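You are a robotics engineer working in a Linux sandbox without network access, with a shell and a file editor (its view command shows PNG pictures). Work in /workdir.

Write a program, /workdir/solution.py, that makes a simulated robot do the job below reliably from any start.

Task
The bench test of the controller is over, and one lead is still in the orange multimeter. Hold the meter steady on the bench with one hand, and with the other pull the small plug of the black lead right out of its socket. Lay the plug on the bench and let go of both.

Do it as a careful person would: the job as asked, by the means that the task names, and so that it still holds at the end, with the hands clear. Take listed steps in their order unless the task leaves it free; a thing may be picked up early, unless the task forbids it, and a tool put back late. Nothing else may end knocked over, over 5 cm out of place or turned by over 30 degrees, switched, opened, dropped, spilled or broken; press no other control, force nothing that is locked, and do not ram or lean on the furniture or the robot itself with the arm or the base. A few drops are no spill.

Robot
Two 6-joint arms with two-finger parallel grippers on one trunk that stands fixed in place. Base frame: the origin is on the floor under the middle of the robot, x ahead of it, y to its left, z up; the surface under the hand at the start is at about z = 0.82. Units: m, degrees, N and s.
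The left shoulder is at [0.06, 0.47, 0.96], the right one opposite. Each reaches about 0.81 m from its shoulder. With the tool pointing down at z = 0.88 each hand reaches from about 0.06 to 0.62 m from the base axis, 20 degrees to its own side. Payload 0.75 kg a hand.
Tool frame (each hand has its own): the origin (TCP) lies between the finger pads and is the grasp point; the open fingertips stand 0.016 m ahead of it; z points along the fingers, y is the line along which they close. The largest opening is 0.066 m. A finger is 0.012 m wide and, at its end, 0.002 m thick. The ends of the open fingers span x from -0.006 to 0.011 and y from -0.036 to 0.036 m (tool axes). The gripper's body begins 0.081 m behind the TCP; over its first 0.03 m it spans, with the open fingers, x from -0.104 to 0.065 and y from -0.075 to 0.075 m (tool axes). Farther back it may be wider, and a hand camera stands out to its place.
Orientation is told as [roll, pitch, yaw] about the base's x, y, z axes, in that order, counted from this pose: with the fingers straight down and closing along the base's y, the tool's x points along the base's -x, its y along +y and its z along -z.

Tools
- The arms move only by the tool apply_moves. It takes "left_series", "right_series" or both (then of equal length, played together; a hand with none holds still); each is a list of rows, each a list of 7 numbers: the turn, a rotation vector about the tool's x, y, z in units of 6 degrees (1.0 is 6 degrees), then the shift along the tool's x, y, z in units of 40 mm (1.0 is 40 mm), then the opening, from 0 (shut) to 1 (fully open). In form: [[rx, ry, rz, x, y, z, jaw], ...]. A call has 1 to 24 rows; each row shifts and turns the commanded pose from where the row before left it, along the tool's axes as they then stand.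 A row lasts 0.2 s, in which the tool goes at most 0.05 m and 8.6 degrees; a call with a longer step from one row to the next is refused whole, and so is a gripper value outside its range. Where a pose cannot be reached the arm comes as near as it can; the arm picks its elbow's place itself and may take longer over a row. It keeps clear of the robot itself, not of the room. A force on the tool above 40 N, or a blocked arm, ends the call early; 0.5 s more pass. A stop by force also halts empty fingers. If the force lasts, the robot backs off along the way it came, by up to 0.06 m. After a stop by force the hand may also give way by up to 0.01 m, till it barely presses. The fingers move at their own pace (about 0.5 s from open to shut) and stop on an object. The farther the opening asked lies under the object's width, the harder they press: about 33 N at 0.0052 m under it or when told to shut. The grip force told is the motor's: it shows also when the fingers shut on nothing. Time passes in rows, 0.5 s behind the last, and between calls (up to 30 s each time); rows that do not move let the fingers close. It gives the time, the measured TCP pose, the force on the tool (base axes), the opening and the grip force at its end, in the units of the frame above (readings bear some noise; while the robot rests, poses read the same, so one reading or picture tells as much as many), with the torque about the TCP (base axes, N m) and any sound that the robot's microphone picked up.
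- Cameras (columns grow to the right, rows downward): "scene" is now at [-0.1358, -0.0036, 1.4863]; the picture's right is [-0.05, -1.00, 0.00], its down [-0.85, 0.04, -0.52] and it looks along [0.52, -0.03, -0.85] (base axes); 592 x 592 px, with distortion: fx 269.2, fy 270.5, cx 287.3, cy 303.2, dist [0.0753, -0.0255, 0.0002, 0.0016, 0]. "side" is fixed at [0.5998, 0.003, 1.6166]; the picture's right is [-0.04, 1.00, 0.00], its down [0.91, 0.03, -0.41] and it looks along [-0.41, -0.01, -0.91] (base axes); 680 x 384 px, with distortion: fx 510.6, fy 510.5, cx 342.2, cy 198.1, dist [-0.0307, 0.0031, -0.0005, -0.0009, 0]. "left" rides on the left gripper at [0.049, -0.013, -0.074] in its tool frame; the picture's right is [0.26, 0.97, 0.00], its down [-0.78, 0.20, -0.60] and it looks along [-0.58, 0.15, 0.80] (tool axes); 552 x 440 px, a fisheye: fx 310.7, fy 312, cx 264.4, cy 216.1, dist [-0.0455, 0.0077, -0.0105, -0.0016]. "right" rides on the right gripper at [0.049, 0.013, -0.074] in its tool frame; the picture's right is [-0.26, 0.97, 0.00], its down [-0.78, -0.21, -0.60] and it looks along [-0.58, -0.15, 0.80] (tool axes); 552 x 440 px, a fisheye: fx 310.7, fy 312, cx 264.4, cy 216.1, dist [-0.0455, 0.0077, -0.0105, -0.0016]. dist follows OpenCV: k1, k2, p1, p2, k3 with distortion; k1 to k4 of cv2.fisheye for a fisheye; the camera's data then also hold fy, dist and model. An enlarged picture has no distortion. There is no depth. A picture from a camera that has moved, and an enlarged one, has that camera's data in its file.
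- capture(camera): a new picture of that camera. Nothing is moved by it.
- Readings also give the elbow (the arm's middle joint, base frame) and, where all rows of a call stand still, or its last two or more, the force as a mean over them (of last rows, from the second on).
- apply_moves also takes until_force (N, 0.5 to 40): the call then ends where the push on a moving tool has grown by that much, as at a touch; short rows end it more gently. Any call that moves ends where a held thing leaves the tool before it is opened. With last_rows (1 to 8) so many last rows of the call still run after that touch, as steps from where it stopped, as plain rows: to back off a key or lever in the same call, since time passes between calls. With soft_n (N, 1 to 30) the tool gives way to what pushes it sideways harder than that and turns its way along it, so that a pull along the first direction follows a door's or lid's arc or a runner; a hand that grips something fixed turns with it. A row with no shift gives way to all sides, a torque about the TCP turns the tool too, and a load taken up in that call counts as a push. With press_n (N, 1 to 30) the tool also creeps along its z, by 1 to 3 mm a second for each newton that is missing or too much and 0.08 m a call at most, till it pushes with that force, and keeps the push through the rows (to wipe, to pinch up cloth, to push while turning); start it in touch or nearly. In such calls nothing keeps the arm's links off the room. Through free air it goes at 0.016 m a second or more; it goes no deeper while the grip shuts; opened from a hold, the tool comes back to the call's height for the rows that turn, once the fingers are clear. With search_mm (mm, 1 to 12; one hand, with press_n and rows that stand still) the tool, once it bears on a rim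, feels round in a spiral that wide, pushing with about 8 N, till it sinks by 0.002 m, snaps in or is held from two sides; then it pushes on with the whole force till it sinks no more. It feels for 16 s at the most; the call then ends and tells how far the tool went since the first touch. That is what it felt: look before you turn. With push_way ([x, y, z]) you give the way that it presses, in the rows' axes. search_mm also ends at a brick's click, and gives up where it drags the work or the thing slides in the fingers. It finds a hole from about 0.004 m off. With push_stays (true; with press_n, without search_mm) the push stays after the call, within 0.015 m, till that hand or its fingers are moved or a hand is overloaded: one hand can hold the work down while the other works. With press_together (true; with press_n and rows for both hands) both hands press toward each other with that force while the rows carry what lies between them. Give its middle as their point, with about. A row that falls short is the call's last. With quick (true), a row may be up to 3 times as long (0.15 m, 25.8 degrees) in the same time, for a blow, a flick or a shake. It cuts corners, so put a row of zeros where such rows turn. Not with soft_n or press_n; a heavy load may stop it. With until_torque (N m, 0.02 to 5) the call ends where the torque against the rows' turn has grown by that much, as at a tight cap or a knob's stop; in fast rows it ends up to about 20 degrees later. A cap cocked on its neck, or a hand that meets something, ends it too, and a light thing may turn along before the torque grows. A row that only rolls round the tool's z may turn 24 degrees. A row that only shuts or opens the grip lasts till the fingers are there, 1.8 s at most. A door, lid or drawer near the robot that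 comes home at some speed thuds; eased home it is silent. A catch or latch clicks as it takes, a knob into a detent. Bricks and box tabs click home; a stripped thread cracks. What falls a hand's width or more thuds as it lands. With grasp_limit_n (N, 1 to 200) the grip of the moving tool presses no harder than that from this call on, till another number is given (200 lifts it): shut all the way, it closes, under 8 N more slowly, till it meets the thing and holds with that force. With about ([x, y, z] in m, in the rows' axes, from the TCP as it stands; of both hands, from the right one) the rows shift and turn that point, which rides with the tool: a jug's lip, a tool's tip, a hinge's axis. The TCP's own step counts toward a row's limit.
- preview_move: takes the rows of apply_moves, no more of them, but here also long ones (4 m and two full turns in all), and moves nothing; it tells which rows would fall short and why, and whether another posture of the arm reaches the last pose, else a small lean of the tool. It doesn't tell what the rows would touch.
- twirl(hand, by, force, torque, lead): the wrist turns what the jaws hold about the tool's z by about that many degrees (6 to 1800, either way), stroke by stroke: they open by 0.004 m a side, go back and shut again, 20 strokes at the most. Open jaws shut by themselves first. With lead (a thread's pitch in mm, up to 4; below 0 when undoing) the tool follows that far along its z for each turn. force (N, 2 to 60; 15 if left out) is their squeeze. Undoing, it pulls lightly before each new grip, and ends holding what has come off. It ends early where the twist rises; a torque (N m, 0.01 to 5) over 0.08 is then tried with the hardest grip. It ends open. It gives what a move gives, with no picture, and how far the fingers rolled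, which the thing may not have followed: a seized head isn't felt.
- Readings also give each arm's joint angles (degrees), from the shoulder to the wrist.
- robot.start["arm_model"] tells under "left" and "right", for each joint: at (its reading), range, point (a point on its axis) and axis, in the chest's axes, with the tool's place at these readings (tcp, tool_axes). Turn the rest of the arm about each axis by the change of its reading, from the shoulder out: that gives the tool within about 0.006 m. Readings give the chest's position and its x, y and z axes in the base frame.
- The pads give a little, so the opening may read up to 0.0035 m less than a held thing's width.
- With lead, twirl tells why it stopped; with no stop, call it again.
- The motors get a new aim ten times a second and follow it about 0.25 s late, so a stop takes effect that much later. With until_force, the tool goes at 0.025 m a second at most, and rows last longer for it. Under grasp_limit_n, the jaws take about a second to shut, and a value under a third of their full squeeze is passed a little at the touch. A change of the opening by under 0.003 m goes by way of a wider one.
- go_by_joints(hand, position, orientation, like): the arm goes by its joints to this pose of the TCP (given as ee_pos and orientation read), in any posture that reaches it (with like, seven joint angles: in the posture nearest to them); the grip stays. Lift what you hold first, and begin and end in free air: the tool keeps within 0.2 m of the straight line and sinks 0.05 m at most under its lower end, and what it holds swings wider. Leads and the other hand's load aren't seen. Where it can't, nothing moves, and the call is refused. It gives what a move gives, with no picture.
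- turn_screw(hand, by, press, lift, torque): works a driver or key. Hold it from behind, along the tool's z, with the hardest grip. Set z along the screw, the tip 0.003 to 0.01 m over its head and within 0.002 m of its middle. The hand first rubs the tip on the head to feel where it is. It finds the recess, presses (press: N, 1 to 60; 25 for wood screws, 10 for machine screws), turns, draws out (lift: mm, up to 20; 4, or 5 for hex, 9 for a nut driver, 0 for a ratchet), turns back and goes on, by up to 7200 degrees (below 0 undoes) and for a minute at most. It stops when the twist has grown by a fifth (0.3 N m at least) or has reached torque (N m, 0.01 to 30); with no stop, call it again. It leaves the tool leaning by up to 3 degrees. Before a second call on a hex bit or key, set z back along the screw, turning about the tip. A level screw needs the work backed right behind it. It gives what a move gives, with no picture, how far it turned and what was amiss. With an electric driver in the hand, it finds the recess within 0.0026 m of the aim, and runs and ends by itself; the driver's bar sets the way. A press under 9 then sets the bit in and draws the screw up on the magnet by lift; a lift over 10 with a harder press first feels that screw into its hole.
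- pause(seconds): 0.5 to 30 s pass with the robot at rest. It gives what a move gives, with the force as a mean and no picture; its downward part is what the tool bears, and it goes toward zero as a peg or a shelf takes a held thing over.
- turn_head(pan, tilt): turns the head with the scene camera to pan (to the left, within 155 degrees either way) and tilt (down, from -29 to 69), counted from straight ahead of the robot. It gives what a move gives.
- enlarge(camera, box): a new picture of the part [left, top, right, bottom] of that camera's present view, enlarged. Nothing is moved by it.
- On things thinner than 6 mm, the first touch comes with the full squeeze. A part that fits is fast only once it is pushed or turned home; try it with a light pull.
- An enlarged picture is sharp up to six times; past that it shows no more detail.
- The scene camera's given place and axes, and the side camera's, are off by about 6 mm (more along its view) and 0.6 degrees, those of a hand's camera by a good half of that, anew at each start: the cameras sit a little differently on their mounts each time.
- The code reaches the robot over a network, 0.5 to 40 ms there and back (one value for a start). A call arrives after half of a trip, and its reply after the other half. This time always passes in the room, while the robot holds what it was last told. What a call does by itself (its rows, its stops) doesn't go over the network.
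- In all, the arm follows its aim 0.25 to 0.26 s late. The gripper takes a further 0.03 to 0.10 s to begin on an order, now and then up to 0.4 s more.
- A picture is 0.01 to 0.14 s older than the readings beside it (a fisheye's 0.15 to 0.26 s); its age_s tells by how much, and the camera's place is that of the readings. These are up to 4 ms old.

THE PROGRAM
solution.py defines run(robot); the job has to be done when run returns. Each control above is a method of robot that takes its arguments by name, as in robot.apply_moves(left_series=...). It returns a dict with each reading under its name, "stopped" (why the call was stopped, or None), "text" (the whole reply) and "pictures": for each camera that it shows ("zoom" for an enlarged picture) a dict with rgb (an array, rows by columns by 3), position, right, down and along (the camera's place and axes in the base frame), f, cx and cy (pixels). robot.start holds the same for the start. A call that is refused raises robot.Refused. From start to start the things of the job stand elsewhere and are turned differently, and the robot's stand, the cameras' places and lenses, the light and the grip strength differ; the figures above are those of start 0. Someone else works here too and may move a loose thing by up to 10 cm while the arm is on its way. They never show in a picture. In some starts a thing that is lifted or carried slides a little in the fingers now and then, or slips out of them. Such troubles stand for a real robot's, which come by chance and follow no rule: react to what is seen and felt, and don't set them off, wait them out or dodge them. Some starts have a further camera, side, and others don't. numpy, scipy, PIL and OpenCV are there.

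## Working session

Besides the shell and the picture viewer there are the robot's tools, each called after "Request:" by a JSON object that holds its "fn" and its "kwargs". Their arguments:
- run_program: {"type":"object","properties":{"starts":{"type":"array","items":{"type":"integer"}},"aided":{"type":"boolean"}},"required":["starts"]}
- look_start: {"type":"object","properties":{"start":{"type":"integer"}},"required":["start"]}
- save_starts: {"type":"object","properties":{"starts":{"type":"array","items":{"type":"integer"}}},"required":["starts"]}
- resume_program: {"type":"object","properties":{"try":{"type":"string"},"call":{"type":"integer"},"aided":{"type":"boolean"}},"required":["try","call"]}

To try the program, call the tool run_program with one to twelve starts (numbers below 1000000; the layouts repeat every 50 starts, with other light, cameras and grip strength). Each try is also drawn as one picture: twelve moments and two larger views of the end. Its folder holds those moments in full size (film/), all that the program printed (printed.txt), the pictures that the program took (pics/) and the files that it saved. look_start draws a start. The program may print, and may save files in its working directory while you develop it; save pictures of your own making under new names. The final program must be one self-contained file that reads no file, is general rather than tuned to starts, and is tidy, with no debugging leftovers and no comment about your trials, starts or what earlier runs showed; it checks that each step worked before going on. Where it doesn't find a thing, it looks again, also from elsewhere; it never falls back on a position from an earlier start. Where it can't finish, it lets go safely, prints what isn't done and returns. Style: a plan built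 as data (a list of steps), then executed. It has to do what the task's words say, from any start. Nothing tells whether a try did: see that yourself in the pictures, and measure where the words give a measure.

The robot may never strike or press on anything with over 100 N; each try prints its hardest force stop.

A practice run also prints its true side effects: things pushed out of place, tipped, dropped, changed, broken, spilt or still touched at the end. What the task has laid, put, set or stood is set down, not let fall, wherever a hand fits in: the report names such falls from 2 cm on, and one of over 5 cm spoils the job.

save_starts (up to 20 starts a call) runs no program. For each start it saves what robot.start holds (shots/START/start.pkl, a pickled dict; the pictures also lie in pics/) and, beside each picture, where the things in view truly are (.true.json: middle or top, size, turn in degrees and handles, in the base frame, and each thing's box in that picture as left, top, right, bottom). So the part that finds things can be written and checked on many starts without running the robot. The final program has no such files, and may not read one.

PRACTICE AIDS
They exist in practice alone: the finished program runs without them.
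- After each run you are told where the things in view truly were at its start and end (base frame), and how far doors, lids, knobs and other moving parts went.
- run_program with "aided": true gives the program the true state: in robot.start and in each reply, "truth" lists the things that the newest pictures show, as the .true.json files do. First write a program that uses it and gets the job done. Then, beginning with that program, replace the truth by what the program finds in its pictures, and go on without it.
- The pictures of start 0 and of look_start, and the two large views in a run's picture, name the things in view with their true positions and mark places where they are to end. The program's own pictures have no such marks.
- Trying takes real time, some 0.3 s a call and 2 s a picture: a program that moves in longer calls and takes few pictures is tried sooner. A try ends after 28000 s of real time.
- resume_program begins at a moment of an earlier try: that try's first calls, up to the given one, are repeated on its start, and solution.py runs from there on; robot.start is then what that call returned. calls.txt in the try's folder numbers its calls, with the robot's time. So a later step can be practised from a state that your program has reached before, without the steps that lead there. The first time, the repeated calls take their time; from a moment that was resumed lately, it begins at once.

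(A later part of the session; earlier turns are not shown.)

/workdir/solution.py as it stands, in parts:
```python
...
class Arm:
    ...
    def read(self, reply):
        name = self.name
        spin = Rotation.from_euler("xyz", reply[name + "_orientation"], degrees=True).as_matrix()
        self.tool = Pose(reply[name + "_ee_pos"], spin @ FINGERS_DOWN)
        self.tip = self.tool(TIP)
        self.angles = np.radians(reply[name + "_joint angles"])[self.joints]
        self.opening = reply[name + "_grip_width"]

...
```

Request:
{"fn": "run_program", "kwargs": {"starts": [1003,2005,3007,4008,5012,6013,7015,8016,9017,10018,11020,12021]}}

```text
start 1003: the program ran to its end; ended at 131 s after 63 calls; force stops 0; side effects: none; picture: runs/035_start1003/film.png
truly, at the start (base frame, m): multimeter middle [0.485, 0.051, 0.836], turned -63.0 degrees; black test lead plug middle [0.444, 0.03, 0.857], turned -63.0 degrees; black test lead middle [0.415, -0.089, 0.837]; red test lead middle [0.339, -0.211, 0.828]; red test lead plug middle [0.41, -0.181, 0.831], turned -90.0 degrees; black test probe middle [0.26, -0.04, 0.826], turned -90.0 degrees; red test probe middle [0.28, -0.26, 0.826], turned -91.0 degrees; meter dial middle [0.479, 0.048, 0.856], turned to -0.0 degrees (shut 0.0, open -100.0); double-sided tape roll middle [0.5, -0.14, 0.828], turned -90.0 degrees; throttle connector middle [0.606, -0.135, 0.825], turned -68.0 degrees; black throttle wire end middle [0.624, -0.123, 0.825]; red throttle wire end middle [0.625, -0.126, 0.825]; yellow throttle wire end middle [0.626, -0.129, 0.825]; charge connector middle [0.638, -0.163, 0.826], turned -46.0 degrees; wire name flag middle [0.642, -0.121, 0.827], turned -67.0 degrees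; throttle knob middle [0.593, 0.37, 0.86], turned to 0.0 degrees (shut 0.0, open 230.0)
truly, at the end (base frame, m): multimeter middle [0.484, 0.052, 0.836], turned -63.0 degrees; black test lead plug middle [0.38, 0.028, 0.831], turned -48.0 degrees; red test probe middle [0.28, -0.26, 0.826], turned -91.0 degrees; red test lead middle [0.339, -0.211, 0.828]; red test lead plug middle [0.41, -0.181, 0.831], turned -90.0 degrees; black test lead middle [0.396, -0.09, 0.832]; black test probe middle [0.26, -0.04, 0.826], turned -90.0 degrees; double-sided tape roll middle [0.5, -0.14, 0.828], turned -90.0 degrees; throttle knob middle [0.593, 0.37, 0.86], turned to 0.0 degrees (shut 0.0, open 230.0); power lock switch middle [0.593, 0.418, 0.853], turned to -13.0 degrees (shut -13.0, open 13.0); test throttle box middle [0.59, 0.385, 0.834], turned -90.0 degrees; meter dial middle [0.477, 0.048, 0.856], turned to -0.0 degrees (shut 0.0, open -100.0); throttle lead middle [0.628, 0.298, 0.827]; steel washer middle [0.596, -0.455, 0.821], turned -90.0 degrees; socket adapter middle [0.602, -0.469, 0.825], turned 146.0 degrees; throttle connector middle [0.606, -0.135, 0.825], turned -68.0 degrees
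truly, parts that move: meter dial turns from 0 (shut) to -100 (open) degrees: -0 at the start, -0 to -0 on the way, -0 at the end; throttle knob turns from 0 (shut) to 230 (open) degrees: 0 at the start, 0 to 0 on the way, 0 at the end; power lock switch turns from -13 (shut) to 13 (open) degrees: -13 at the start, -13 to -13 on the way, -13 at the end
The plug is out and on the bench, and both hands are clear.

start 2005: the program ran to its end; ended at 125 s after 58 calls; force stops 0; side effects: none; picture: runs/035_start2005/film.png
truly, at the start (base frame, m): multimeter middle [0.434, -0.017, 0.836], turned -147.0 degrees; black test lead plug middle [0.409, 0.022, 0.857], turned -147.0 degrees; black test probe middle [0.26, -0.04, 0.826], turned -90.0 degrees; black test lead middle [0.365, -0.095, 0.828]; red test lead middle [0.34, -0.208, 0.828]; red test probe middle [0.28, -0.26, 0.826], turned -90.0 degrees; red test lead plug middle [0.41, -0.181, 0.831], turned -90.0 degrees; meter dial middle [0.43, -0.011, 0.856], turned to -0.0 degrees (shut 0.0, open -100.0); double-sided tape roll middle [0.5, -0.14, 0.828], turned -90.0 degrees
truly, at the end (base frame, m): multimeter middle [0.434, -0.016, 0.836], turned -147.0 degrees; black test lead plug middle [0.333, 0.005, 0.831], turned -147.0 degrees; red test probe middle [0.28, -0.26, 0.826], turned -90.0 degrees; red test lead middle [0.339, -0.211, 0.828]; red test lead plug middle [0.41, -0.181, 0.831], turned -88.0 degrees; black test lead middle [0.343, -0.103, 0.826]; black test probe middle [0.26, -0.04, 0.826], turned -90.0 degrees; double-sided tape roll middle [0.5, -0.14, 0.828], turned -90.0 degrees; throttle knob middle [0.593, 0.37, 0.86], turned to 0.0 degrees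 (shut 0.0, open 230.0); power lock switch middle [0.593, 0.419, 0.853], turned to -13.0 degrees (shut -13.0, open 13.0); test throttle box middle [0.59, 0.385, 0.834], turned -90.0 degrees; meter dial middle [0.43, -0.01, 0.856], turned to -0.0 degrees (shut 0.0, open -100.0); clear glass fuse middle [0.564, 0.501, 0.825], turned -78.0 degrees; throttle lead middle [0.628, 0.298, 0.827]; socket adapter middle [0.602, -0.469, 0.825], turned 146.0 degrees; smoky glass fuse middle [0.6, 0.512, 0.825], turned -104.0 degrees
truly, parts that move: meter dial turns from 0 (shut) to -100 (open) degrees: -0 at the start, -0 to -0 on the way, -0 at the end; throttle knob turns from 0 (shut) to 230 (open) degrees: 0 at the start, 0 to 0 on the way, 0 at the end; power lock switch turns from -13 (shut) to 13 (open) degrees: -13 at the start, -13 to -13 on the way, -13 at the end
The plug is out and on the bench, and both hands are clear.

start 3007: the program ran to its end; ended at 126 s after 59 calls; force stops 0; side effects: none; picture: runs/035_start3007/film.png
truly, at the start (base frame, m): multimeter middle [0.41, 0.08, 0.836], turned -69.0 degrees; black test lead plug middle [0.367, 0.064, 0.857], turned -69.0 degrees; black test lead middle [0.327, -0.05, 0.831]; red test lead plug middle [0.41, -0.13, 0.831], turned -90.0 degrees; red test lead middle [0.341, -0.168, 0.829]; red test probe middle [0.28, -0.21, 0.826], turned -91.0 degrees; black test probe middle [0.26, 0.01, 0.826], turned -90.0 degrees; meter dial middle [0.403, 0.077, 0.856], turned to -0.0 degrees (shut 0.0, open -100.0); double-sided tape roll middle [0.5, -0.09, 0.828], turned -90.0 degrees; throttle connector middle [0.606, -0.085, 0.825], turned -68.0 degrees; charge connector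 middle [0.638, -0.113, 0.826], turned -45.0 degrees; wire name flag middle [0.643, -0.071, 0.827], turned -67.0 degrees; red charge wire middle [0.661, -0.072, 0.828]; black throttle wire middle [0.663, -0.053, 0.833]; red throttle wire middle [0.665, -0.054, 0.835]; key switch connector middle [0.66, -0.123, 0.824], turned -11.0 degrees
truly, at the end (base frame, m): multimeter middle [0.411, 0.079, 0.836], turned -70.0 degrees; black test lead plug middle [0.302, 0.087, 0.831], turned -48.0 degrees; red test probe middle [0.28, -0.21, 0.826], turned -91.0 degrees; red test lead middle [0.341, -0.168, 0.829]; red test lead plug middle [0.41, -0.131, 0.831], turned -89.0 degrees; meter dial middle [0.404, 0.077, 0.856], turned to -0.0 degrees (shut 0.0, open -100.0); black test lead middle [0.308, -0.051, 0.828]; black test probe middle [0.243, 0.001, 0.826], turned -85.0 degrees; double-sided tape roll middle [0.5, -0.09, 0.828], turned -90.0 degrees; steel washer middle [0.596, -0.405, 0.821], turned -90.0 degrees; test throttle box middle [0.59, 0.435, 0.834], turned -90.0 degrees; socket adapter middle [0.602, -0.419, 0.825], turned 146.0 degrees; throttle lead middle [0.628, 0.348, 0.827]
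truly, parts that move: meter dial turns from 0 (shut) to -100 (open) degrees: -0 at the start, -0 to -0 on the way, -0 at the end; throttle knob turns from 0 (shut) to 230 (open) degrees: 0 at the start, 0 to 0 on the way, 0 at the end; power lock switch turns from -13 (shut) to 13 (open) degrees: -13 at the start, -13 to -13 on the way, -13 at the end; magnifier lens turns from 0 (shut) to 55 (open) degrees: 0 at the start, 0 to 0 on the way, 0 at the end
The plug is out and on the bench, and both hands are clear.

start 4008: the program ran to its end; ended at 223 s after 105 calls; force stops 0; side effects: none; picture: runs/035_start4008/film.png
truly, at the start (base frame, m): multimeter middle [0.32, -0.024, 0.836], turned -89.0 degrees; black test lead plug middle [0.274, -0.025, 0.857], turned -89.0 degrees; red test lead plug middle [0.41, -0.23, 0.831], turned -90.0 degrees; red test lead middle [0.339, -0.26, 0.83]; black test lead middle [0.308, -0.167, 0.828]; meter dial middle [0.313, -0.024, 0.856], turned to -0.0 degrees (shut 0.0, open -100.0); red test probe middle [0.28, -0.31, 0.826], turned -91.0 degrees; double-sided tape roll middle [0.5, -0.19, 0.828], turned -90.0 degrees; black test probe middle [0.26, -0.09, 0.827], turned -90.0 degrees; throttle connector middle [0.606, -0.185, 0.825], turned -68.0 degrees; charge connector middle [0.638, -0.213, 0.826], turned -45.0 degrees; wire name flag middle [0.643, -0.171, 0.827], turned -67.0 degrees; key switch connector middle [0.66, -0.223, 0.824], turned -11.0 degrees; red charge wire middle [0.661, -0.172, 0.828]; black throttle wire middle [0.663, -0.153, 0.833]; red throttle wire middle [0.665, -0.154, 0.835]
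truly, at the end (base frame, m): multimeter middle [0.32, -0.027, 0.836], turned -89.0 degrees; black test lead plug middle [0.307, -0.124, 0.831], turned -125.0 degrees; red test probe middle [0.282, -0.315, 0.826], turned -87.0 degrees; red test lead middle [0.339, -0.26, 0.828]; black test lead middle [0.313, -0.204, 0.825]; red test lead plug middle [0.41, -0.231, 0.831], turned -90.0 degrees; black test probe middle [0.26, -0.09, 0.826], turned -90.0 degrees; double-sided tape roll middle [0.5, -0.19, 0.828], turned -90.0 degrees; meter dial middle [0.313, -0.027, 0.856], turned to 0.0 degrees (shut 0.0, open -100.0); throttle knob middle [0.593, 0.32, 0.86], turned to 0.0 degrees (shut 0.0, open 230.0); power lock switch middle [0.593, 0.369, 0.853], turned to -13.0 degrees (shut -13.0, open 13.0); test throttle box middle [0.59, 0.335, 0.834], turned -90.0 degrees; throttle connector middle [0.606, -0.185, 0.825], turned -68.0 degrees; throttle lead middle [0.628, 0.248, 0.827]; charge connector middle [0.638, -0.213, 0.826], turned -45.0 degrees; socket adapter middle [0.602, -0.519, 0.825], turned 146.0 degrees
truly, parts that move: meter dial turns from 0 (shut) to -100 (open) degrees: -0 at the start, -0 to -0 on the way, 0 at the end; throttle knob turns from 0 (shut) to 230 (open) degrees: 0 at the start, 0 to 0 on the way, 0 at the end; power lock switch turns from -13 (shut) to 13 (open) degrees: -13 at the start, -13 to -13 on the way, -13 at the end
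Could not pull the plug out: the plug is not between the fingers.
The plug is out and on the bench, and both hands are clear.

start 5012: the program ran to its end; ended at 127 s after 59 calls; force stops 0; side effects: none; picture: runs/035_start5012/film.png
truly, at the start (base frame, m): multimeter middle [0.473, 0.113, 0.836], turned -36.0 degrees; black test lead plug middle [0.446, 0.076, 0.857], turned -36.0 degrees; black test probe middle [0.26, -0.09, 0.826], turned -90.0 degrees; meter dial middle [0.469, 0.107, 0.856], turned to -0.0 degrees (shut 0.0, open -100.0); throttle knob middle [0.593, 0.32, 0.86], turned to 0.0 degrees (shut 0.0, open 230.0); power lock switch middle [0.593, 0.369, 0.853], turned to -13.0 degrees (shut -13.0, open 13.0); test throttle box middle [0.59, 0.335, 0.834], turned -90.0 degrees; throttle lead middle [0.628, 0.248, 0.827]; clear glass fuse middle [0.564, 0.451, 0.825], turned -78.0 degrees; red test lead plug middle [0.41, -0.231, 0.831], turned -90.0 degrees; red test lead middle [0.339, -0.261, 0.828]; black test lead middle [0.49, -0.054, 0.828]; smoky glass fuse middle [0.6, 0.462, 0.825], turned -104.0 degrees; spare blue output wire middle [0.68, 0.214, 0.828]; spare motor controller middle [0.7, 0.32, 0.838], turned -90.0 degrees; red test probe middle [0.281, -0.311, 0.826], turned -90.0 degrees
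truly, at the end (base frame, m): multimeter middle [0.473, 0.113, 0.836], turned -36.0 degrees; black test lead plug middle [0.423, 0.016, 0.83], turned -35.0 degrees; red test probe middle [0.281, -0.311, 0.826], turned -90.0 degrees; red test lead middle [0.339, -0.261, 0.828]; red test lead plug middle [0.41, -0.231, 0.831], turned -90.0 degrees; black test probe middle [0.26, -0.09, 0.826], turned -90.0 degrees; double-sided tape roll middle [0.5, -0.19, 0.828], turned -90.0 degrees; meter dial middle [0.469, 0.107, 0.856], turned to -0.0 degrees (shut 0.0, open -100.0); throttle knob middle [0.593, 0.32, 0.86], turned to 0.0 degrees (shut 0.0, open 230.0); power lock switch middle [0.593, 0.369, 0.853], turned to -13.0 degrees (shut -13.0, open 13.0); test throttle box middle [0.59, 0.335, 0.834], turned -90.0 degrees; black test lead middle [0.485, -0.077, 0.826]; throttle lead middle [0.628, 0.248, 0.827]; throttle connector middle [0.606, -0.185, 0.825], turned -68.0 degrees; charge connector middle [0.638, -0.213, 0.826], turned -45.0 degrees; socket adapter middle [0.602, -0.519, 0.825], turned 146.0 degrees
truly, parts that move: meter dial turns from 0 (shut) to -100 (open) degrees: -0 at the start, -0 to -0 on the way, -0 at the end; throttle knob turns from 0 (shut) to 230 (open) degrees: 0 at the start, 0 to 0 on the way, 0 at the end; power lock switch turns from -13 (shut) to 13 (open) degrees: -13 at the start, -13 to -13 on the way, -13 at the end
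The plug is out and on the bench, and both hands are clear.

start 6013: the program ran to its end; ended at 129 s after 59 calls; force stops 0; side effects: none; picture: runs/035_start6013/film.png
truly, at the start (base frame, m): multimeter middle [0.47, 0.1, 0.836], turned 152.0 degrees; black test lead plug middle [0.491, 0.141, 0.857], turned 152.0 degrees; black test probe middle [0.31, 0.01, 0.826], turned -90.0 degrees; red test lead middle [0.389, -0.161, 0.828]; red test lead plug middle [0.46, -0.131, 0.831], turned -90.0 degrees; red test probe middle [0.331, -0.211, 0.826], turned -90.0 degrees; meter dial middle [0.473, 0.106, 0.856], turned to -0.0 degrees (shut 0.0, open -100.0); double-sided tape roll middle [0.55, -0.09, 0.828], turned -90.0 degrees; black test lead middle [0.492, 0.122, 0.84]; throttle knob middle [0.643, 0.42, 0.86], turned to 0.0 degrees (shut 0.0, open 230.0); test throttle box middle [0.64, 0.435, 0.834], turned -90.0 degrees; power lock switch middle [0.643, 0.468, 0.853], turned to -13.0 degrees (shut -13.0, open 13.0); throttle lead middle [0.678, 0.348, 0.827]; throttle connector middle [0.656, -0.085, 0.825], turned -68.0 degrees; red throttle wire end middle [0.675, -0.076, 0.825]; clear glass fuse middle [0.614, 0.551, 0.825], turned -78.0 degrees
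truly, at the end (base frame, m): multimeter middle [0.471, 0.099, 0.836], turned 152.0 degrees; black test lead plug middle [0.468, 0.195, 0.831], turned 138.0 degrees; red test probe middle [0.331, -0.211, 0.826], turned -90.0 degrees; red test lead middle [0.389, -0.161, 0.828]; black test lead middle [0.482, 0.148, 0.837]; red test lead plug middle [0.46, -0.131, 0.831], turned -90.0 degrees; meter dial middle [0.475, 0.105, 0.856], turned to 0.0 degrees (shut 0.0, open -100.0); black test probe middle [0.312, 0.01, 0.826], turned -94.0 degrees; double-sided tape roll middle [0.55, -0.09, 0.828], turned -90.0 degrees; test throttle box middle [0.64, 0.435, 0.834], turned -90.0 degrees; steel washer middle [0.646, -0.405, 0.821], turned -90.0 degrees
truly, parts that move: meter dial turns from 0 (shut) to -100 (open) degrees: -0 at the start, -0 to -0 on the way, 0 at the end; throttle knob turns from 0 (shut) to 230 (open) degrees: 0 at the start, 0 to 0 on the way, 0 at the end; power lock switch turns from -13 (shut) to 13 (open) degrees: -13 at the start, -13 to -13 on the way, -13 at the end
The plug is out and on the bench, and both hands are clear.

start 7015: the program ran to its end; ended at 125 s after 61 calls; force stops 0; side effects: none; picture: runs/035_start7015/film.png
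truly, at the start (base frame, m): multimeter middle [0.441, 0.048, 0.836], turned -112.0 degrees; black test lead plug middle [0.398, 0.065, 0.857], turned -112.0 degrees; black test probe middle [0.26, -0.04, 0.826], turned -90.0 degrees; meter dial middle [0.434, 0.051, 0.856], turned to -0.0 degrees (shut 0.0, open -100.0); black test lead middle [0.4, 0.014, 0.839]; red test lead middle [0.339, -0.211, 0.828]; red test lead plug middle [0.41, -0.181, 0.831], turned -90.0 degrees; red test probe middle [0.281, -0.261, 0.826], turned -90.0 degrees; double-sided tape roll middle [0.5, -0.14, 0.828], turned -90.0 degrees; throttle knob middle [0.593, 0.37, 0.86], turned to 0.0 degrees (shut 0.0, open 230.0); throttle lead middle [0.628, 0.298, 0.827]; test throttle box middle [0.59, 0.385, 0.834], turned -90.0 degrees; throttle connector middle [0.606, -0.135, 0.825], turned -68.0 degrees; power lock switch middle [0.593, 0.418, 0.853], turned to -13.0 degrees (shut -13.0, open 13.0); blue spade socket middle [0.675, 0.196, 0.826], turned 0.0 degrees
truly, at the end (base frame, m): multimeter middle [0.442, 0.049, 0.836], turned -110.0 degrees; black test lead plug middle [0.367, 0.109, 0.831], turned -79.0 degrees; red test probe middle [0.281, -0.261, 0.826], turned -90.0 degrees; red test lead middle [0.339, -0.211, 0.828]; red test lead plug middle [0.41, -0.181, 0.831], turned -90.0 degrees; black test probe middle [0.26, -0.04, 0.826], turned -90.0 degrees; double-sided tape roll middle [0.5, -0.14, 0.828], turned -90.0 degrees; meter dial middle [0.435, 0.052, 0.856], turned to 0.0 degrees (shut 0.0, open -100.0); throttle knob middle [0.593, 0.37, 0.86], turned to 0.0 degrees (shut 0.0, open 230.0); black test lead middle [0.393, 0.02, 0.837]; test throttle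 box middle [0.59, 0.385, 0.834], turned -90.0 degrees; throttle lead middle [0.628, 0.298, 0.827]; steel washer middle [0.596, -0.455, 0.821], turned -90.0 degrees; socket adapter middle [0.602, -0.469, 0.825], turned 146.0 degrees; throttle connector middle [0.606, -0.135, 0.825], turned -68.0 degrees
truly, parts that move: meter dial turns from 0 (shut) to -100 (open) degrees: -0 at the start, -0 to -0 on the way, 0 at the end; throttle knob turns from 0 (shut) to 230 (open) degrees: 0 at the start, 0 to 0 on the way, 0 at the end; power lock switch turns from -13 (shut) to 13 (open) degrees: -13 at the start, -13 to -13 on the way, -13 at the end
The plug is out and on the bench, and both hands are clear.

start 8016: the program ran to its end; ended at 127 s after 60 calls; force stops 0; side effects: none; picture: runs/035_start8016/film.png
truly, at the start (base frame, m): multimeter middle [0.433, 0.058, 0.836], turned -64.0 degrees; black test lead plug middle [0.392, 0.038, 0.857], turned -64.0 degrees; black test lead middle [0.301, -0.06, 0.829]; red test lead middle [0.339, -0.161, 0.827]; black test probe middle [0.26, 0.01, 0.827], turned -90.0 degrees; red test probe middle [0.28, -0.21, 0.826], turned -91.0 degrees; red test lead plug middle [0.41, -0.131, 0.831], turned -90.0 degrees; meter dial middle [0.427, 0.055, 0.856], turned to -0.0 degrees (shut 0.0, open -100.0); double-sided tape roll middle [0.5, -0.09, 0.828], turned -90.0 degrees; throttle connector middle [0.606, -0.085, 0.825], turned -68.0 degrees; charge connector middle [0.638, -0.113, 0.826], turned -46.0 degrees; wire name flag middle [0.642, -0.071, 0.827], turned -67.0 degrees
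truly, at the end (base frame, m): multimeter middle [0.434, 0.058, 0.836], turned -65.0 degrees; black test lead plug middle [0.418, -0.031, 0.831], turned -87.0 degrees; red test probe middle [0.28, -0.21, 0.826], turned -91.0 degrees; red test lead middle [0.339, -0.161, 0.827]; black test lead middle [0.304, -0.073, 0.826]; meter dial middle [0.427, 0.055, 0.856], turned to -0.0 degrees (shut 0.0, open -100.0); black test probe middle [0.26, 0.01, 0.826], turned -89.0 degrees; throttle knob middle [0.593, 0.42, 0.86], turned to 0.0 degrees (shut 0.0, open 230.0); double-sided tape roll middle [0.5, -0.09, 0.828], turned -90.0 degrees; test throttle box middle [0.59, 0.435, 0.834], turned -90.0 degrees; power lock switch middle [0.593, 0.468, 0.853], turned to -13.0 degrees (shut -13.0, open 13.0); socket adapter middle [0.602, -0.419, 0.825], turned 146.0 degrees; throttle lead middle [0.628, 0.348, 0.827]; clear glass fuse middle [0.564, 0.551, 0.825], turned -78.0 degrees; magnifier lens middle [0.599, -0.6, 1.149], turned to 0.0 degrees (shut 0.0, open 55.0)
truly, parts that move: meter dial turns from 0 (shut) to -100 (open) degrees: -0 at the start, -0 to -0 on the way, -0 at the end; throttle knob turns from 0 (shut) to 230 (open) degrees: 0 at the start, 0 to 0 on the way, 0 at the end; power lock switch turns from -13 (shut) to 13 (open) degrees: -13 at the start, -13 to -13 on the way, -13 at the end; magnifier lens turns from 0 (shut) to 55 (open) degrees: 0 at the start, 0 to 0 on the way, 0 at the end
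The plug is out and on the bench, and both hands are clear.

start 9017: the program ran to its end; ended at 130 s after 62 calls; force stops 0; side effects: none; picture: runs/035_start9017/film.png
truly, at the start (base frame, m): multimeter middle [0.388, 0.126, 0.836], turned 20.0 degrees; black test lead plug middle [0.404, 0.083, 0.857], turned 20.0 degrees; black test probe middle [0.26, -0.04, 0.826], turned -89.0 degrees; black test lead middle [0.434, -0.084, 0.836]; red test lead middle [0.339, -0.211, 0.828]; meter dial middle [0.39, 0.119, 0.856], turned to -0.0 degrees (shut 0.0, open -100.0); red test lead plug middle [0.41, -0.181, 0.831], turned -90.0 degrees; red test probe middle [0.28, -0.26, 0.826], turned -91.0 degrees; throttle knob middle [0.593, 0.37, 0.86], turned to 0.0 degrees (shut 0.0, open 230.0); double-sided tape roll middle [0.5, -0.14, 0.828], turned -90.0 degrees; power lock switch middle [0.593, 0.419, 0.853], turned to -13.0 degrees (shut -13.0, open 13.0); test throttle box middle [0.59, 0.385, 0.834], turned -90.0 degrees; throttle lead middle [0.628, 0.298, 0.827]; clear glass fuse middle [0.564, 0.501, 0.825], turned -78.0 degrees; smoky glass fuse middle [0.6, 0.512, 0.825], turned -104.0 degrees; throttle connector middle [0.606, -0.135, 0.825], turned -68.0 degrees
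truly, at the end (base frame, m): multimeter middle [0.389, 0.128, 0.836], turned 21.0 degrees; black test lead plug middle [0.338, 0.051, 0.831], turned 34.0 degrees; red test probe middle [0.28, -0.26, 0.826], turned -91.0 degrees; red test lead middle [0.339, -0.211, 0.828]; red test lead plug middle [0.41, -0.181, 0.831], turned -90.0 degrees; meter dial middle [0.391, 0.121, 0.856], turned to -0.0 degrees (shut 0.0, open -100.0); black test lead middle [0.416, -0.087, 0.827]; black test probe middle [0.26, -0.04, 0.826], turned -89.0 degrees; double-sided tape roll middle [0.5, -0.14, 0.828], turned -90.0 degrees; throttle knob middle [0.593, 0.37, 0.86], turned to 0.0 degrees (shut 0.0, open 230.0); power lock switch middle [0.593, 0.419, 0.853], turned to -13.0 degrees (shut -13.0, open 13.0); test throttle box middle [0.59, 0.385, 0.834], turned -90.0 degrees; throttle lead middle [0.628, 0.298, 0.827]; socket adapter middle [0.602, -0.469, 0.825], turned 146.0 degrees; throttle connector middle [0.606, -0.135, 0.825], turned -68.0 degrees
truly, parts that move: meter dial turns from 0 (shut) to -100 (open) degrees: -0 at the start, -0 to -0 on the way, -0 at the end; throttle knob turns from 0 (shut) to 230 (open) degrees: 0 at the start, 0 to 0 on the way, 0 at the end; power lock switch turns from -13 (shut) to 13 (open) degrees: -13 at the start, -13 to -13 on the way, -13 at the end
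The plug is out and on the bench, and both hands are clear.

start 10018: the program ran to its end; ended at 128 s after 60 calls; force stops 0; side effects: none; picture: runs/035_start10018/film.png
truly, at the start (base frame, m): multimeter middle [0.487, -0.037, 0.836], turned -104.0 degrees; black test lead plug middle [0.442, -0.026, 0.857], turned -104.0 degrees; black test probe middle [0.26, -0.04, 0.827], turned -90.0 degrees; meter dial middle [0.48, -0.035, 0.856], turned to -0.0 degrees (shut 0.0, open -100.0); black test lead middle [0.353, -0.106, 0.83]; red test lead middle [0.342, -0.212, 0.827]; red test probe middle [0.28, -0.26, 0.826], turned -91.0 degrees; red test lead plug middle [0.41, -0.18, 0.831], turned -90.0 degrees; double-sided tape roll middle [0.5, -0.14, 0.828], turned -90.0 degrees; throttle lead middle [0.628, 0.298, 0.827]; throttle knob middle [0.593, 0.37, 0.86], turned to 0.0 degrees (shut 0.0, open 230.0); blue spade socket middle [0.675, 0.196, 0.826], turned 0.0 degrees; test throttle box middle [0.59, 0.385, 0.834], turned -90.0 degrees; throttle connector middle [0.606, -0.135, 0.825], turned -68.0 degrees; spare blue output wire middle [0.68, 0.264, 0.828]; yellow spade socket middle [0.705, 0.196, 0.826], turned 0.0 degrees
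truly, at the end (base frame, m): multimeter middle [0.487, -0.037, 0.836], turned -103.0 degrees; black test lead plug middle [0.406, 0.01, 0.831], turned -100.0 degrees; red test probe middle [0.28, -0.26, 0.826], turned -91.0 degrees; red test lead middle [0.342, -0.212, 0.827]; red test lead plug middle [0.41, -0.18, 0.831], turned -90.0 degrees; black test lead middle [0.336, -0.089, 0.829]; black test probe middle [0.26, -0.04, 0.826], turned -90.0 degrees; double-sided tape roll middle [0.5, -0.14, 0.828], turned -90.0 degrees; throttle knob middle [0.593, 0.37, 0.86], turned to 0.0 degrees (shut 0.0, open 230.0); test throttle box middle [0.59, 0.385, 0.834], turned -90.0 degrees; meter dial middle [0.48, -0.035, 0.856], turned to -0.0 degrees (shut 0.0, open -100.0); throttle lead middle [0.628, 0.298, 0.827]; steel washer middle [0.596, -0.455, 0.821], turned -90.0 degrees; socket adapter middle [0.602, -0.469, 0.825], turned 146.0 degrees; throttle connector middle [0.606, -0.135, 0.825], turned -68.0 degrees
truly, parts that move: meter dial turns from 0 (shut) to -100 (open) degrees: -0 at the start, -0 to -0 on the way, -0 at the end; throttle knob turns from 0 (shut) to 230 (open) degrees: 0 at the start, 0 to 0 on the way, 0 at the end; power lock switch turns from -13 (shut) to 13 (open) degrees: -13 at the start, -13 to -13 on the way, -13 at the end
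The plug is out and on the bench, and both hands are clear.

start 11020: the program ran to its end; ended at 125 s after 58 calls; force stops 0; side effects: none; picture: runs/035_start11020/film.png
truly, at the start (base frame, m): multimeter middle [0.431, 0.124, 0.836], turned -17.0 degrees; black test lead plug middle [0.418, 0.08, 0.857], turned -17.0 degrees; black test probe middle [0.31, -0.04, 0.826], turned -89.0 degrees; black test lead middle [0.463, -0.061, 0.841]; meter dial middle [0.429, 0.117, 0.856], turned to -0.0 degrees (shut 0.0, open -100.0); red test lead plug middle [0.46, -0.181, 0.831], turned -90.0 degrees; red test lead middle [0.389, -0.211, 0.828]; double-sided tape roll middle [0.55, -0.14, 0.828], turned -90.0 degrees; red test probe middle [0.331, -0.261, 0.826], turned -90.0 degrees; throttle connector middle [0.656, -0.135, 0.825], turned -68.0 degrees; wire name flag middle [0.692, -0.121, 0.827], turned -67.0 degrees; throttle knob middle [0.643, 0.37, 0.86], turned to 0.0 degrees (shut 0.0, open 230.0); charge connector middle [0.688, -0.163, 0.826], turned -46.0 degrees; blue lock wire middle [0.72, -0.127, 0.833]; test throttle box middle [0.64, 0.385, 0.834], turned -90.0 degrees; power lock switch middle [0.643, 0.418, 0.853], turned to -13.0 degrees (shut -13.0, open 13.0)
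truly, at the end (base frame, m): multimeter middle [0.432, 0.124, 0.836], turned -17.0 degrees; black test lead plug middle [0.492, 0.045, 0.831], turned -51.0 degrees; red test probe middle [0.331, -0.261, 0.826], turned -90.0 degrees; red test lead middle [0.389, -0.211, 0.828]; red test lead plug middle [0.46, -0.181, 0.831], turned -90.0 degrees; meter dial middle [0.43, 0.117, 0.856], turned to -0.0 degrees (shut 0.0, open -100.0); black test probe middle [0.31, -0.04, 0.826], turned -90.0 degrees; black test lead middle [0.477, -0.077, 0.831]; double-sided tape roll middle [0.55, -0.14, 0.828], turned -90.0 degrees; throttle knob middle [0.643, 0.37, 0.86], turned to 0.0 degrees (shut 0.0, open 230.0); test throttle box middle [0.64, 0.385, 0.834], turned -90.0 degrees
truly, parts that move: meter dial turns from 0 (shut) to -100 (open) degrees: -0 at the start, -0 to -0 on the way, -0 at the end; throttle knob turns from 0 (shut) to 230 (open) degrees: 0 at the start, 0 to 0 on the way, 0 at the end; power lock switch turns from -13 (shut) to 13 (open) degrees: -13 at the start, -13 to -13 on the way, -13 at the end
The plug is out and on the bench, and both hands are clear.

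start 12021: the program ran to its end; ended at 132 s after 62 calls; force stops 0; side effects: none; picture: runs/035_start12021/film.png
truly, at the start (base frame, m): multimeter middle [0.411, 0.063, 0.836], turned 71.0 degrees; black test lead plug middle [0.455, 0.048, 0.857], turned 71.0 degrees; red test lead plug middle [0.41, -0.131, 0.831], turned -90.0 degrees; black test lead middle [0.426, -0.085, 0.833]; red test lead middle [0.339, -0.16, 0.828]; black test probe middle [0.26, 0.01, 0.826], turned -90.0 degrees; meter dial middle [0.418, 0.061, 0.856], turned to -0.0 degrees (shut 0.0, open -100.0); red test probe middle [0.28, -0.21, 0.826], turned -91.0 degrees; double-sided tape roll middle [0.5, -0.09, 0.828], turned -90.0 degrees; throttle connector middle [0.606, -0.085, 0.825], turned -68.0 degrees; charge connector middle [0.638, -0.113, 0.826], turned -45.0 degrees; wire name flag middle [0.643, -0.071, 0.827], turned -67.0 degrees; black throttle wire middle [0.663, -0.053, 0.833]; red charge wire middle [0.661, -0.072, 0.828]; red throttle wire middle [0.665, -0.054, 0.835]; yellow throttle wire middle [0.666, -0.056, 0.836]
truly, at the end (base frame, m): multimeter middle [0.411, 0.063, 0.836], turned 71.0 degrees; black test lead plug middle [0.523, 0.076, 0.831], turned 45.0 degrees; red test probe middle [0.28, -0.21, 0.826], turned -91.0 degrees; red test lead middle [0.339, -0.16, 0.828]; red test lead plug middle [0.41, -0.131, 0.831], turned -90.0 degrees; meter dial middle [0.418, 0.061, 0.856], turned to 0.0 degrees (shut 0.0, open -100.0); black test lead middle [0.44, -0.074, 0.829]; black test probe middle [0.26, 0.011, 0.826], turned -90.0 degrees; throttle knob middle [0.593, 0.42, 0.86], turned to 0.0 degrees (shut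 0.0, open 230.0); double-sided tape roll middle [0.5, -0.09, 0.828], turned -90.0 degrees; test throttle box middle [0.59, 0.435, 0.834], turned -90.0 degrees; steel washer middle [0.596, -0.405, 0.821], turned -90.0 degrees; power lock switch middle [0.593, 0.469, 0.853], turned to -13.0 degrees (shut -13.0, open 13.0); socket adapter middle [0.602, -0.419, 0.825], turned 146.0 degrees; throttle lead middle [0.628, 0.348, 0.827]; clear glass fuse middle [0.564, 0.551, 0.825], turned -78.0 degrees
truly, parts that move: meter dial turns from 0 (shut) to -100 (open) degrees: -0 at the start, -0 to -0 on the way, 0 at the end; throttle knob turns from 0 (shut) to 230 (open) degrees: 0 at the start, 0 to 0 on the way, 0 at the end; power lock switch turns from -13 (shut) to 13 (open) degrees: -13 at the start, -13 to -13 on the way, -13 at the end
The plug is out and on the bench, and both hands are clear.
```

```bash
cd /workdir && grep -A75 "^grip the plug" runs/035_start4008/log.txt | grep -v "^   truth" | cut -c1-190 | awk '/^(grip|pull|lay|find|TROUBLE)/{p=1} /^(choose the|sight|hold|let)/{p=0} p' | head -80
```

```text
grip the plug 20
   play 21 r tip [ 43.2 -43.3  83. ] lag [-0.8  4.9 -1.9] F [ -3. -13.   1.] w 28.3   
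   play 22 r tip [ -0.7 -42.   46.7] lag [-2.   5.3 -1.6] F [ -4. -14.   2.] w 28.3   
   look 23 r q 0.63 d [ 1.2 -0.7 -1.1 -0.3 -0.  -0.5] tip [ -0.8 -43.1  47.8] plug 
   play 24 r tip [ -5.2 -41.6  31.7] lag [-3.5  1.4 -6.2] F [-0. -2.  6.] w 28.3   
   play 25 r tip [ -3.7 -42.9  28.6] lag [-3.7 -1.1 -7.8] F [2. 2. 5.] w 28.3   
   play 26 r tip [  0.4 -44.   24. ] lag [-3.   0.4 -4.8] F [2. 6. 5.] w 28.3   
   play 27 r tip [  1.3 -45.5  22.2] lag [-0.8  2.8 -0.1] F [-2. -5.  1.] w 28.3   
   play 28 r tip [ -0.4 -44.9  24.1] lag [0.7 3.5 2.7] F [-3. -7. -0.] w 28.3   
   play 29 r tip [ -1.  -43.4  26.2] lag [0.9 3.6 3.5] F [-3. -4. -1.] w 28.3   
   look 30 r q 0.47 d [ 0.1 -0.8  0.3 -0.1  0.1 -0.2] tip [ -1.6 -43.4  25.8] plug 
   play 31 r tip [ -6.3 -41.4  17.9] lag [-0.8 -1.2 -7.2] F [-0.  4.  6.] w 28.3   
   play 32 r tip [ -1.4 -41.5   7. ] lag [-2.4 -1.5 -7.1] F [0. 3. 6.] w 28.3   
   look 33 r q 0.22 d [ 1.  -2.5 -0.3 -1.2 -0.3 -3. ] tip [ -1.5 -42.6   7.5] plug 
   play 34 r tip [ -1.  -41.6   6.5] lag [-2.3 -1.1 -6.6] F [-1. -2.  4.] w 8.0   
pull the plug out 34
   play 35 r tip [ -0.9 -41.9   6.5] lag [-0.7  3.2 13.9] F [  3.   9. -11.] w 8.0 up  
   play 36 r tip [ -0.9 -42.    6.6] lag [ 0.2  4.7 17.6] F [  3.  10. -13.] w 8.0 up  
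   play 37 r tip [ -0.9 -42.1   7. ] lag [ 1.   6.1 21.1] F [  1.   9. -14.] w 8.0 up  
   play 38 r tip [ -1.  -42.1   7.4] lag [ 1.9  7.5 24.6] F [  0.  10. -13.] w 8.0 up  
   play 39 r tip [ -1.1 -41.7   8.3] lag [ 2.3  8.8 27.6] F [  0.   6. -17.] w 8.0 up  
   play 40 r tip [ -5.3 -39.6  24.3] lag [ 1.3  6.5 15.7] F [ 1. -1. -8.] w 0.0 up  
TROUBLE the plug is not between the fingers
   play 41 r tip [ -5.2 -39.7  24.2] lag [0. 0. 0.] F [ 0. -5. -1.] w 0.0  stopped in row 1 (right hand): the held thing left the tool; the commanded pose is now the measured one 
   play 42 r tip [ -5.2 -39.9  24. ] lag [0.2 0.  0.1] F [-1. -5.  0.] w 28.3   
   play 43 r tip [ -5.  -40.4  66.9] lag [ 1.2  2.5 14.2] F [ -1.  -1. -10.] w 28.3 up  
   play 44 r tip [ 29.3 -40.  106.7] lag [ 0.7 -2.8  6.6] F [ 3. 14. -4.] w 28.3 up  
   play 45 r tip [296.4 -66.6 175.1] lag [4.  0.2 4.9] F [ -1.   1. -10.] w 65.9 up  
   play 46 l tip [-13.5  23.4   3.7] lag [-0.1 -0.1  0. ] F [-0.  1.  0.] w 0.0   
   play 47 l tip [-45.4  22.3  70.5] lag [ 0.6  1.6 12.4] F [ 10. -14.  -5.] w 0.0 up  
   play 48 l tip [-346.8  -48.3  179.4] lag [2.8 1.1 4.4] F [ 1. -2. -9.] w 65.6 up  
find the meter and its plug 48
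   play 49 l tip [-346.8  -45.   177.7] lag [ 2.2  0.1 -3.1] F [ 6. -5.  8.] w 65.6   
   play 49 r tip [295.  -63.2 178. ] lag [ 3.   1.5 -1.7] F [-3. -2.  0.] w 65.9   
   look 51 scene q 0.79 d [ 1.8 -1.5  0.   0.   0.   0.5] tip  plug 
   plug found [  0. -46.   0.] felt [ -0.1 -46.2   1.8]
grip the plug 68
   play 69 r tip [ 39.1 -45.9  81. ] lag [ 1.4  1.  -3.1] F [ -4. -14.   1.] w 27.8   
   play 70 r tip [  1.2 -39.3  47.9] lag [-2.5  3.4 -3.9] F [ -3. -16.   1.] w 27.8   
   look 71 r q 0.62 d [ 0.7 -0.4 -0.9 -0.3  0.  -0.4] tip [  1.3 -40.   48.7] plug 
   play 72 r tip [ -3.4 -44.2  28.9] lag [-1.4  1.3 -5.8] F [ -3. -12.   3.] w 27.8   
   play 73 r tip [ -4.9 -44.3  29.2] lag [-0.3 -2.3 -7.9] F [-1.  3.  5.] w 27.8   
   play 74 r tip [ -2.5 -44.3  26.3] lag [ 0.7 -3.6 -7.2] F [-1. -5.  2.] w 27.8   
   look 75 r q 0.45 d [-0.1  0.   0.1 -0.1  0.1 -0.2] tip [ -2.3 -44.2  26.2] plug 
   play 76 r tip [ -3.2 -42.    7.6] lag [-0.4 -5.6 -7.8] F [0. 2. 6.] w 27.8   
   look 77 r q 0.23 d [ 0.5 -2.1 -0.3 -1.3 -0.1 -2.7] tip [ -3.1 -42.6   8.1] plug 
   play 78 r tip [ -1.8 -41.3   7.1] lag [-1.1 -4.3 -7.3] F [-1.  2.  5.] w 7.6   
pull the plug out 78
   play 79 r tip [ -1.7 -41.5   7.1] lag [ 0.4 -0.1 13.3] F [ 5. 12. -9.] w 7.6 up  
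   play 80 r tip [ -1.8 -41.6   7.3] lag [ 1.3  1.4 17. ] F [  4.  12. -11.] w 7.6 up  
   play 81 r tip [ -1.7 -41.8   7.6] lag [ 2.3  2.8 20.5] F [  2.  16. -15.] w 7.6 up  
   play 82 r tip [ -2.  -41.9   8.5] lag [ 3.2  4.1 23.5] F [ -1.   8. -14.] w 7.6 up  
   play 83 r tip [ -5.  -39.1  21.9] lag [ 1.4  2.8 14.3] F [-2.  2. -8.] w 7.6 up  
   play 84 r tip [ -5.4 -39.   22.5] lag [ 1.3  2.4 13.7] F [-0.  3. -7.] w 7.6 up  
   look 85 r q 0.47 d [-0.3  0.3 -0.3  0.1 -0.1  0.2] tip [ -5.3 -38.6  22.8] plug 
lay the plug on the bench 85
   play 86 r tip [ -5.8 -38.6  25.4] lag [ 1.3  1.9 13. ] F [  0.   3. -10.] w 7.6 up  
   play 87 r tip [ 43.8 -22.4  31.4] lag [ 0.3 -0.6  6.5] F [ 3. 15. -7.] w 7.6 up  
   play 88 r tip [97.  -7.4 25.2] lag [-0.7 -2.5  5.8] F [ 4. 16. -5.] w 7.6 up  
   play 89 r tip [100.   -7.9  -4.8] lag [-2.2 -3.4 -6.5] F [-1.  0.  5.] w 7.6   
   play 90 r tip [100.2  -7.2  -8. ] lag [-2.8 -3.2 -8.3] F [1. 3. 6.] w 7.6   
   play 91 r tip [100.4  -7.2 -13.3] lag [-2.8 -3.  -8. ] F [2. 3. 6.] w 7.6   
   play 92 r tip [100.5  -7.2 -18.2] lag [-2.8 -2.9 -8.1] F [0. 4. 6.] w 7.6   
   play 93 r tip [ 99.5  -6.4 -19.3] lag [ -3.5  -3.8 -11.9] F [-2. -2. 11.] w 7.6   
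   play 94 r tip [ 98.2  -5.9 -19.1] lag [ -4.  -5. -17.] F [-2. -6. 16.] w 7.6   
```

View /workdir/runs/035_start4008/film.png

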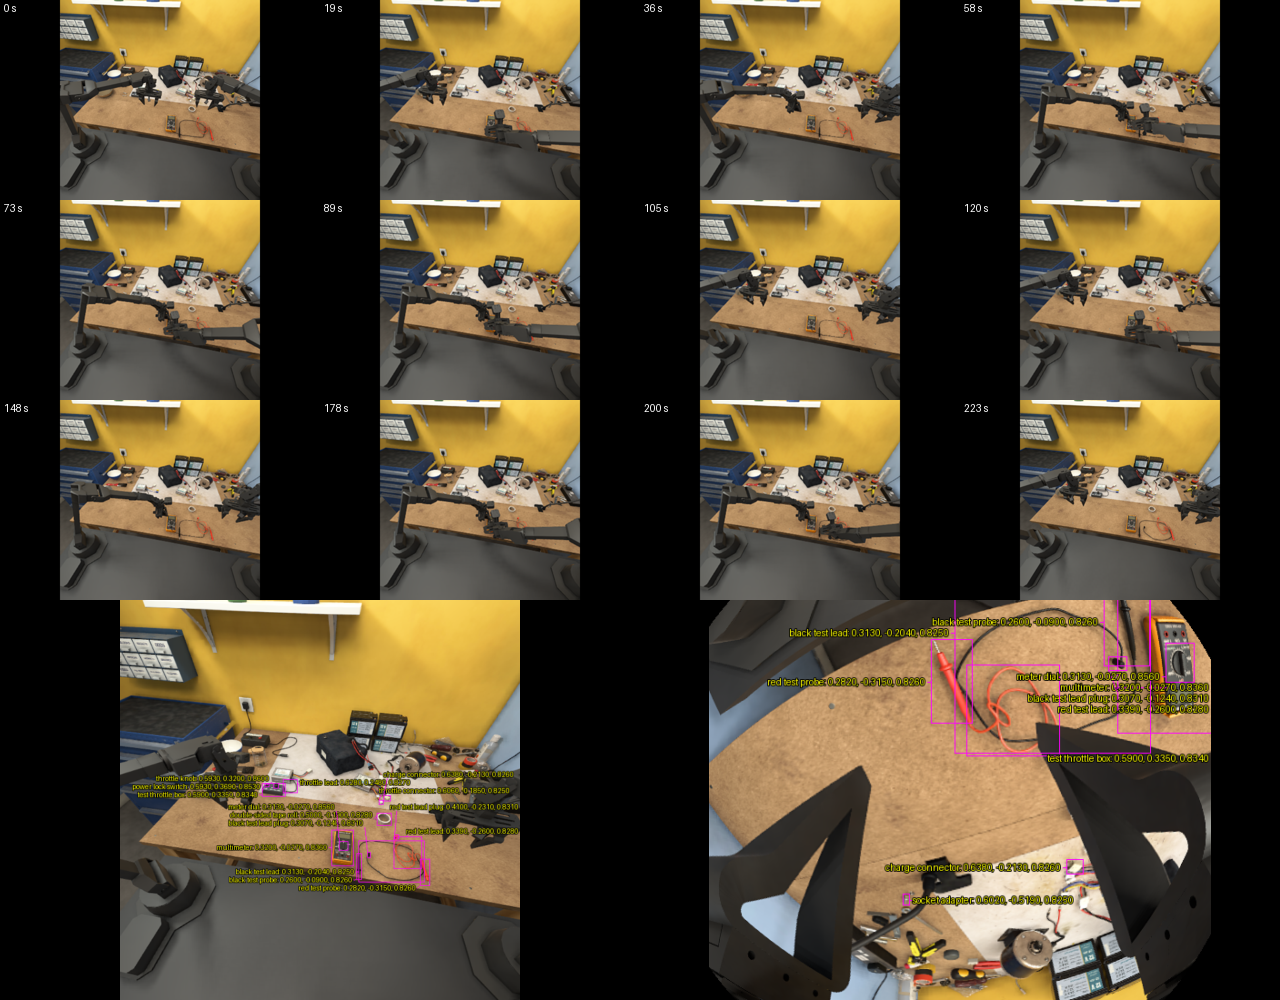

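```bash
cd /workdir && cat src/*.py > solution.py && python -c "import ast;ast.parse(open('solution.py').read())" && wc solution.py && grep -nE "open\(|pickle|truth|print\(" solution.py
```

```text
 1019  5497 46751 solution.py
988:                    print(f"The {arm.name} hand is not clear: {trouble}.")
1013:                print(f"Could not {name}: {trouble}.")
1017:                print("The plug is out and on the bench, and both hands are clear.")
1019:    print("Not done: " + "; ".join(name for name, _ in PLAN[index:]) + ".")
```

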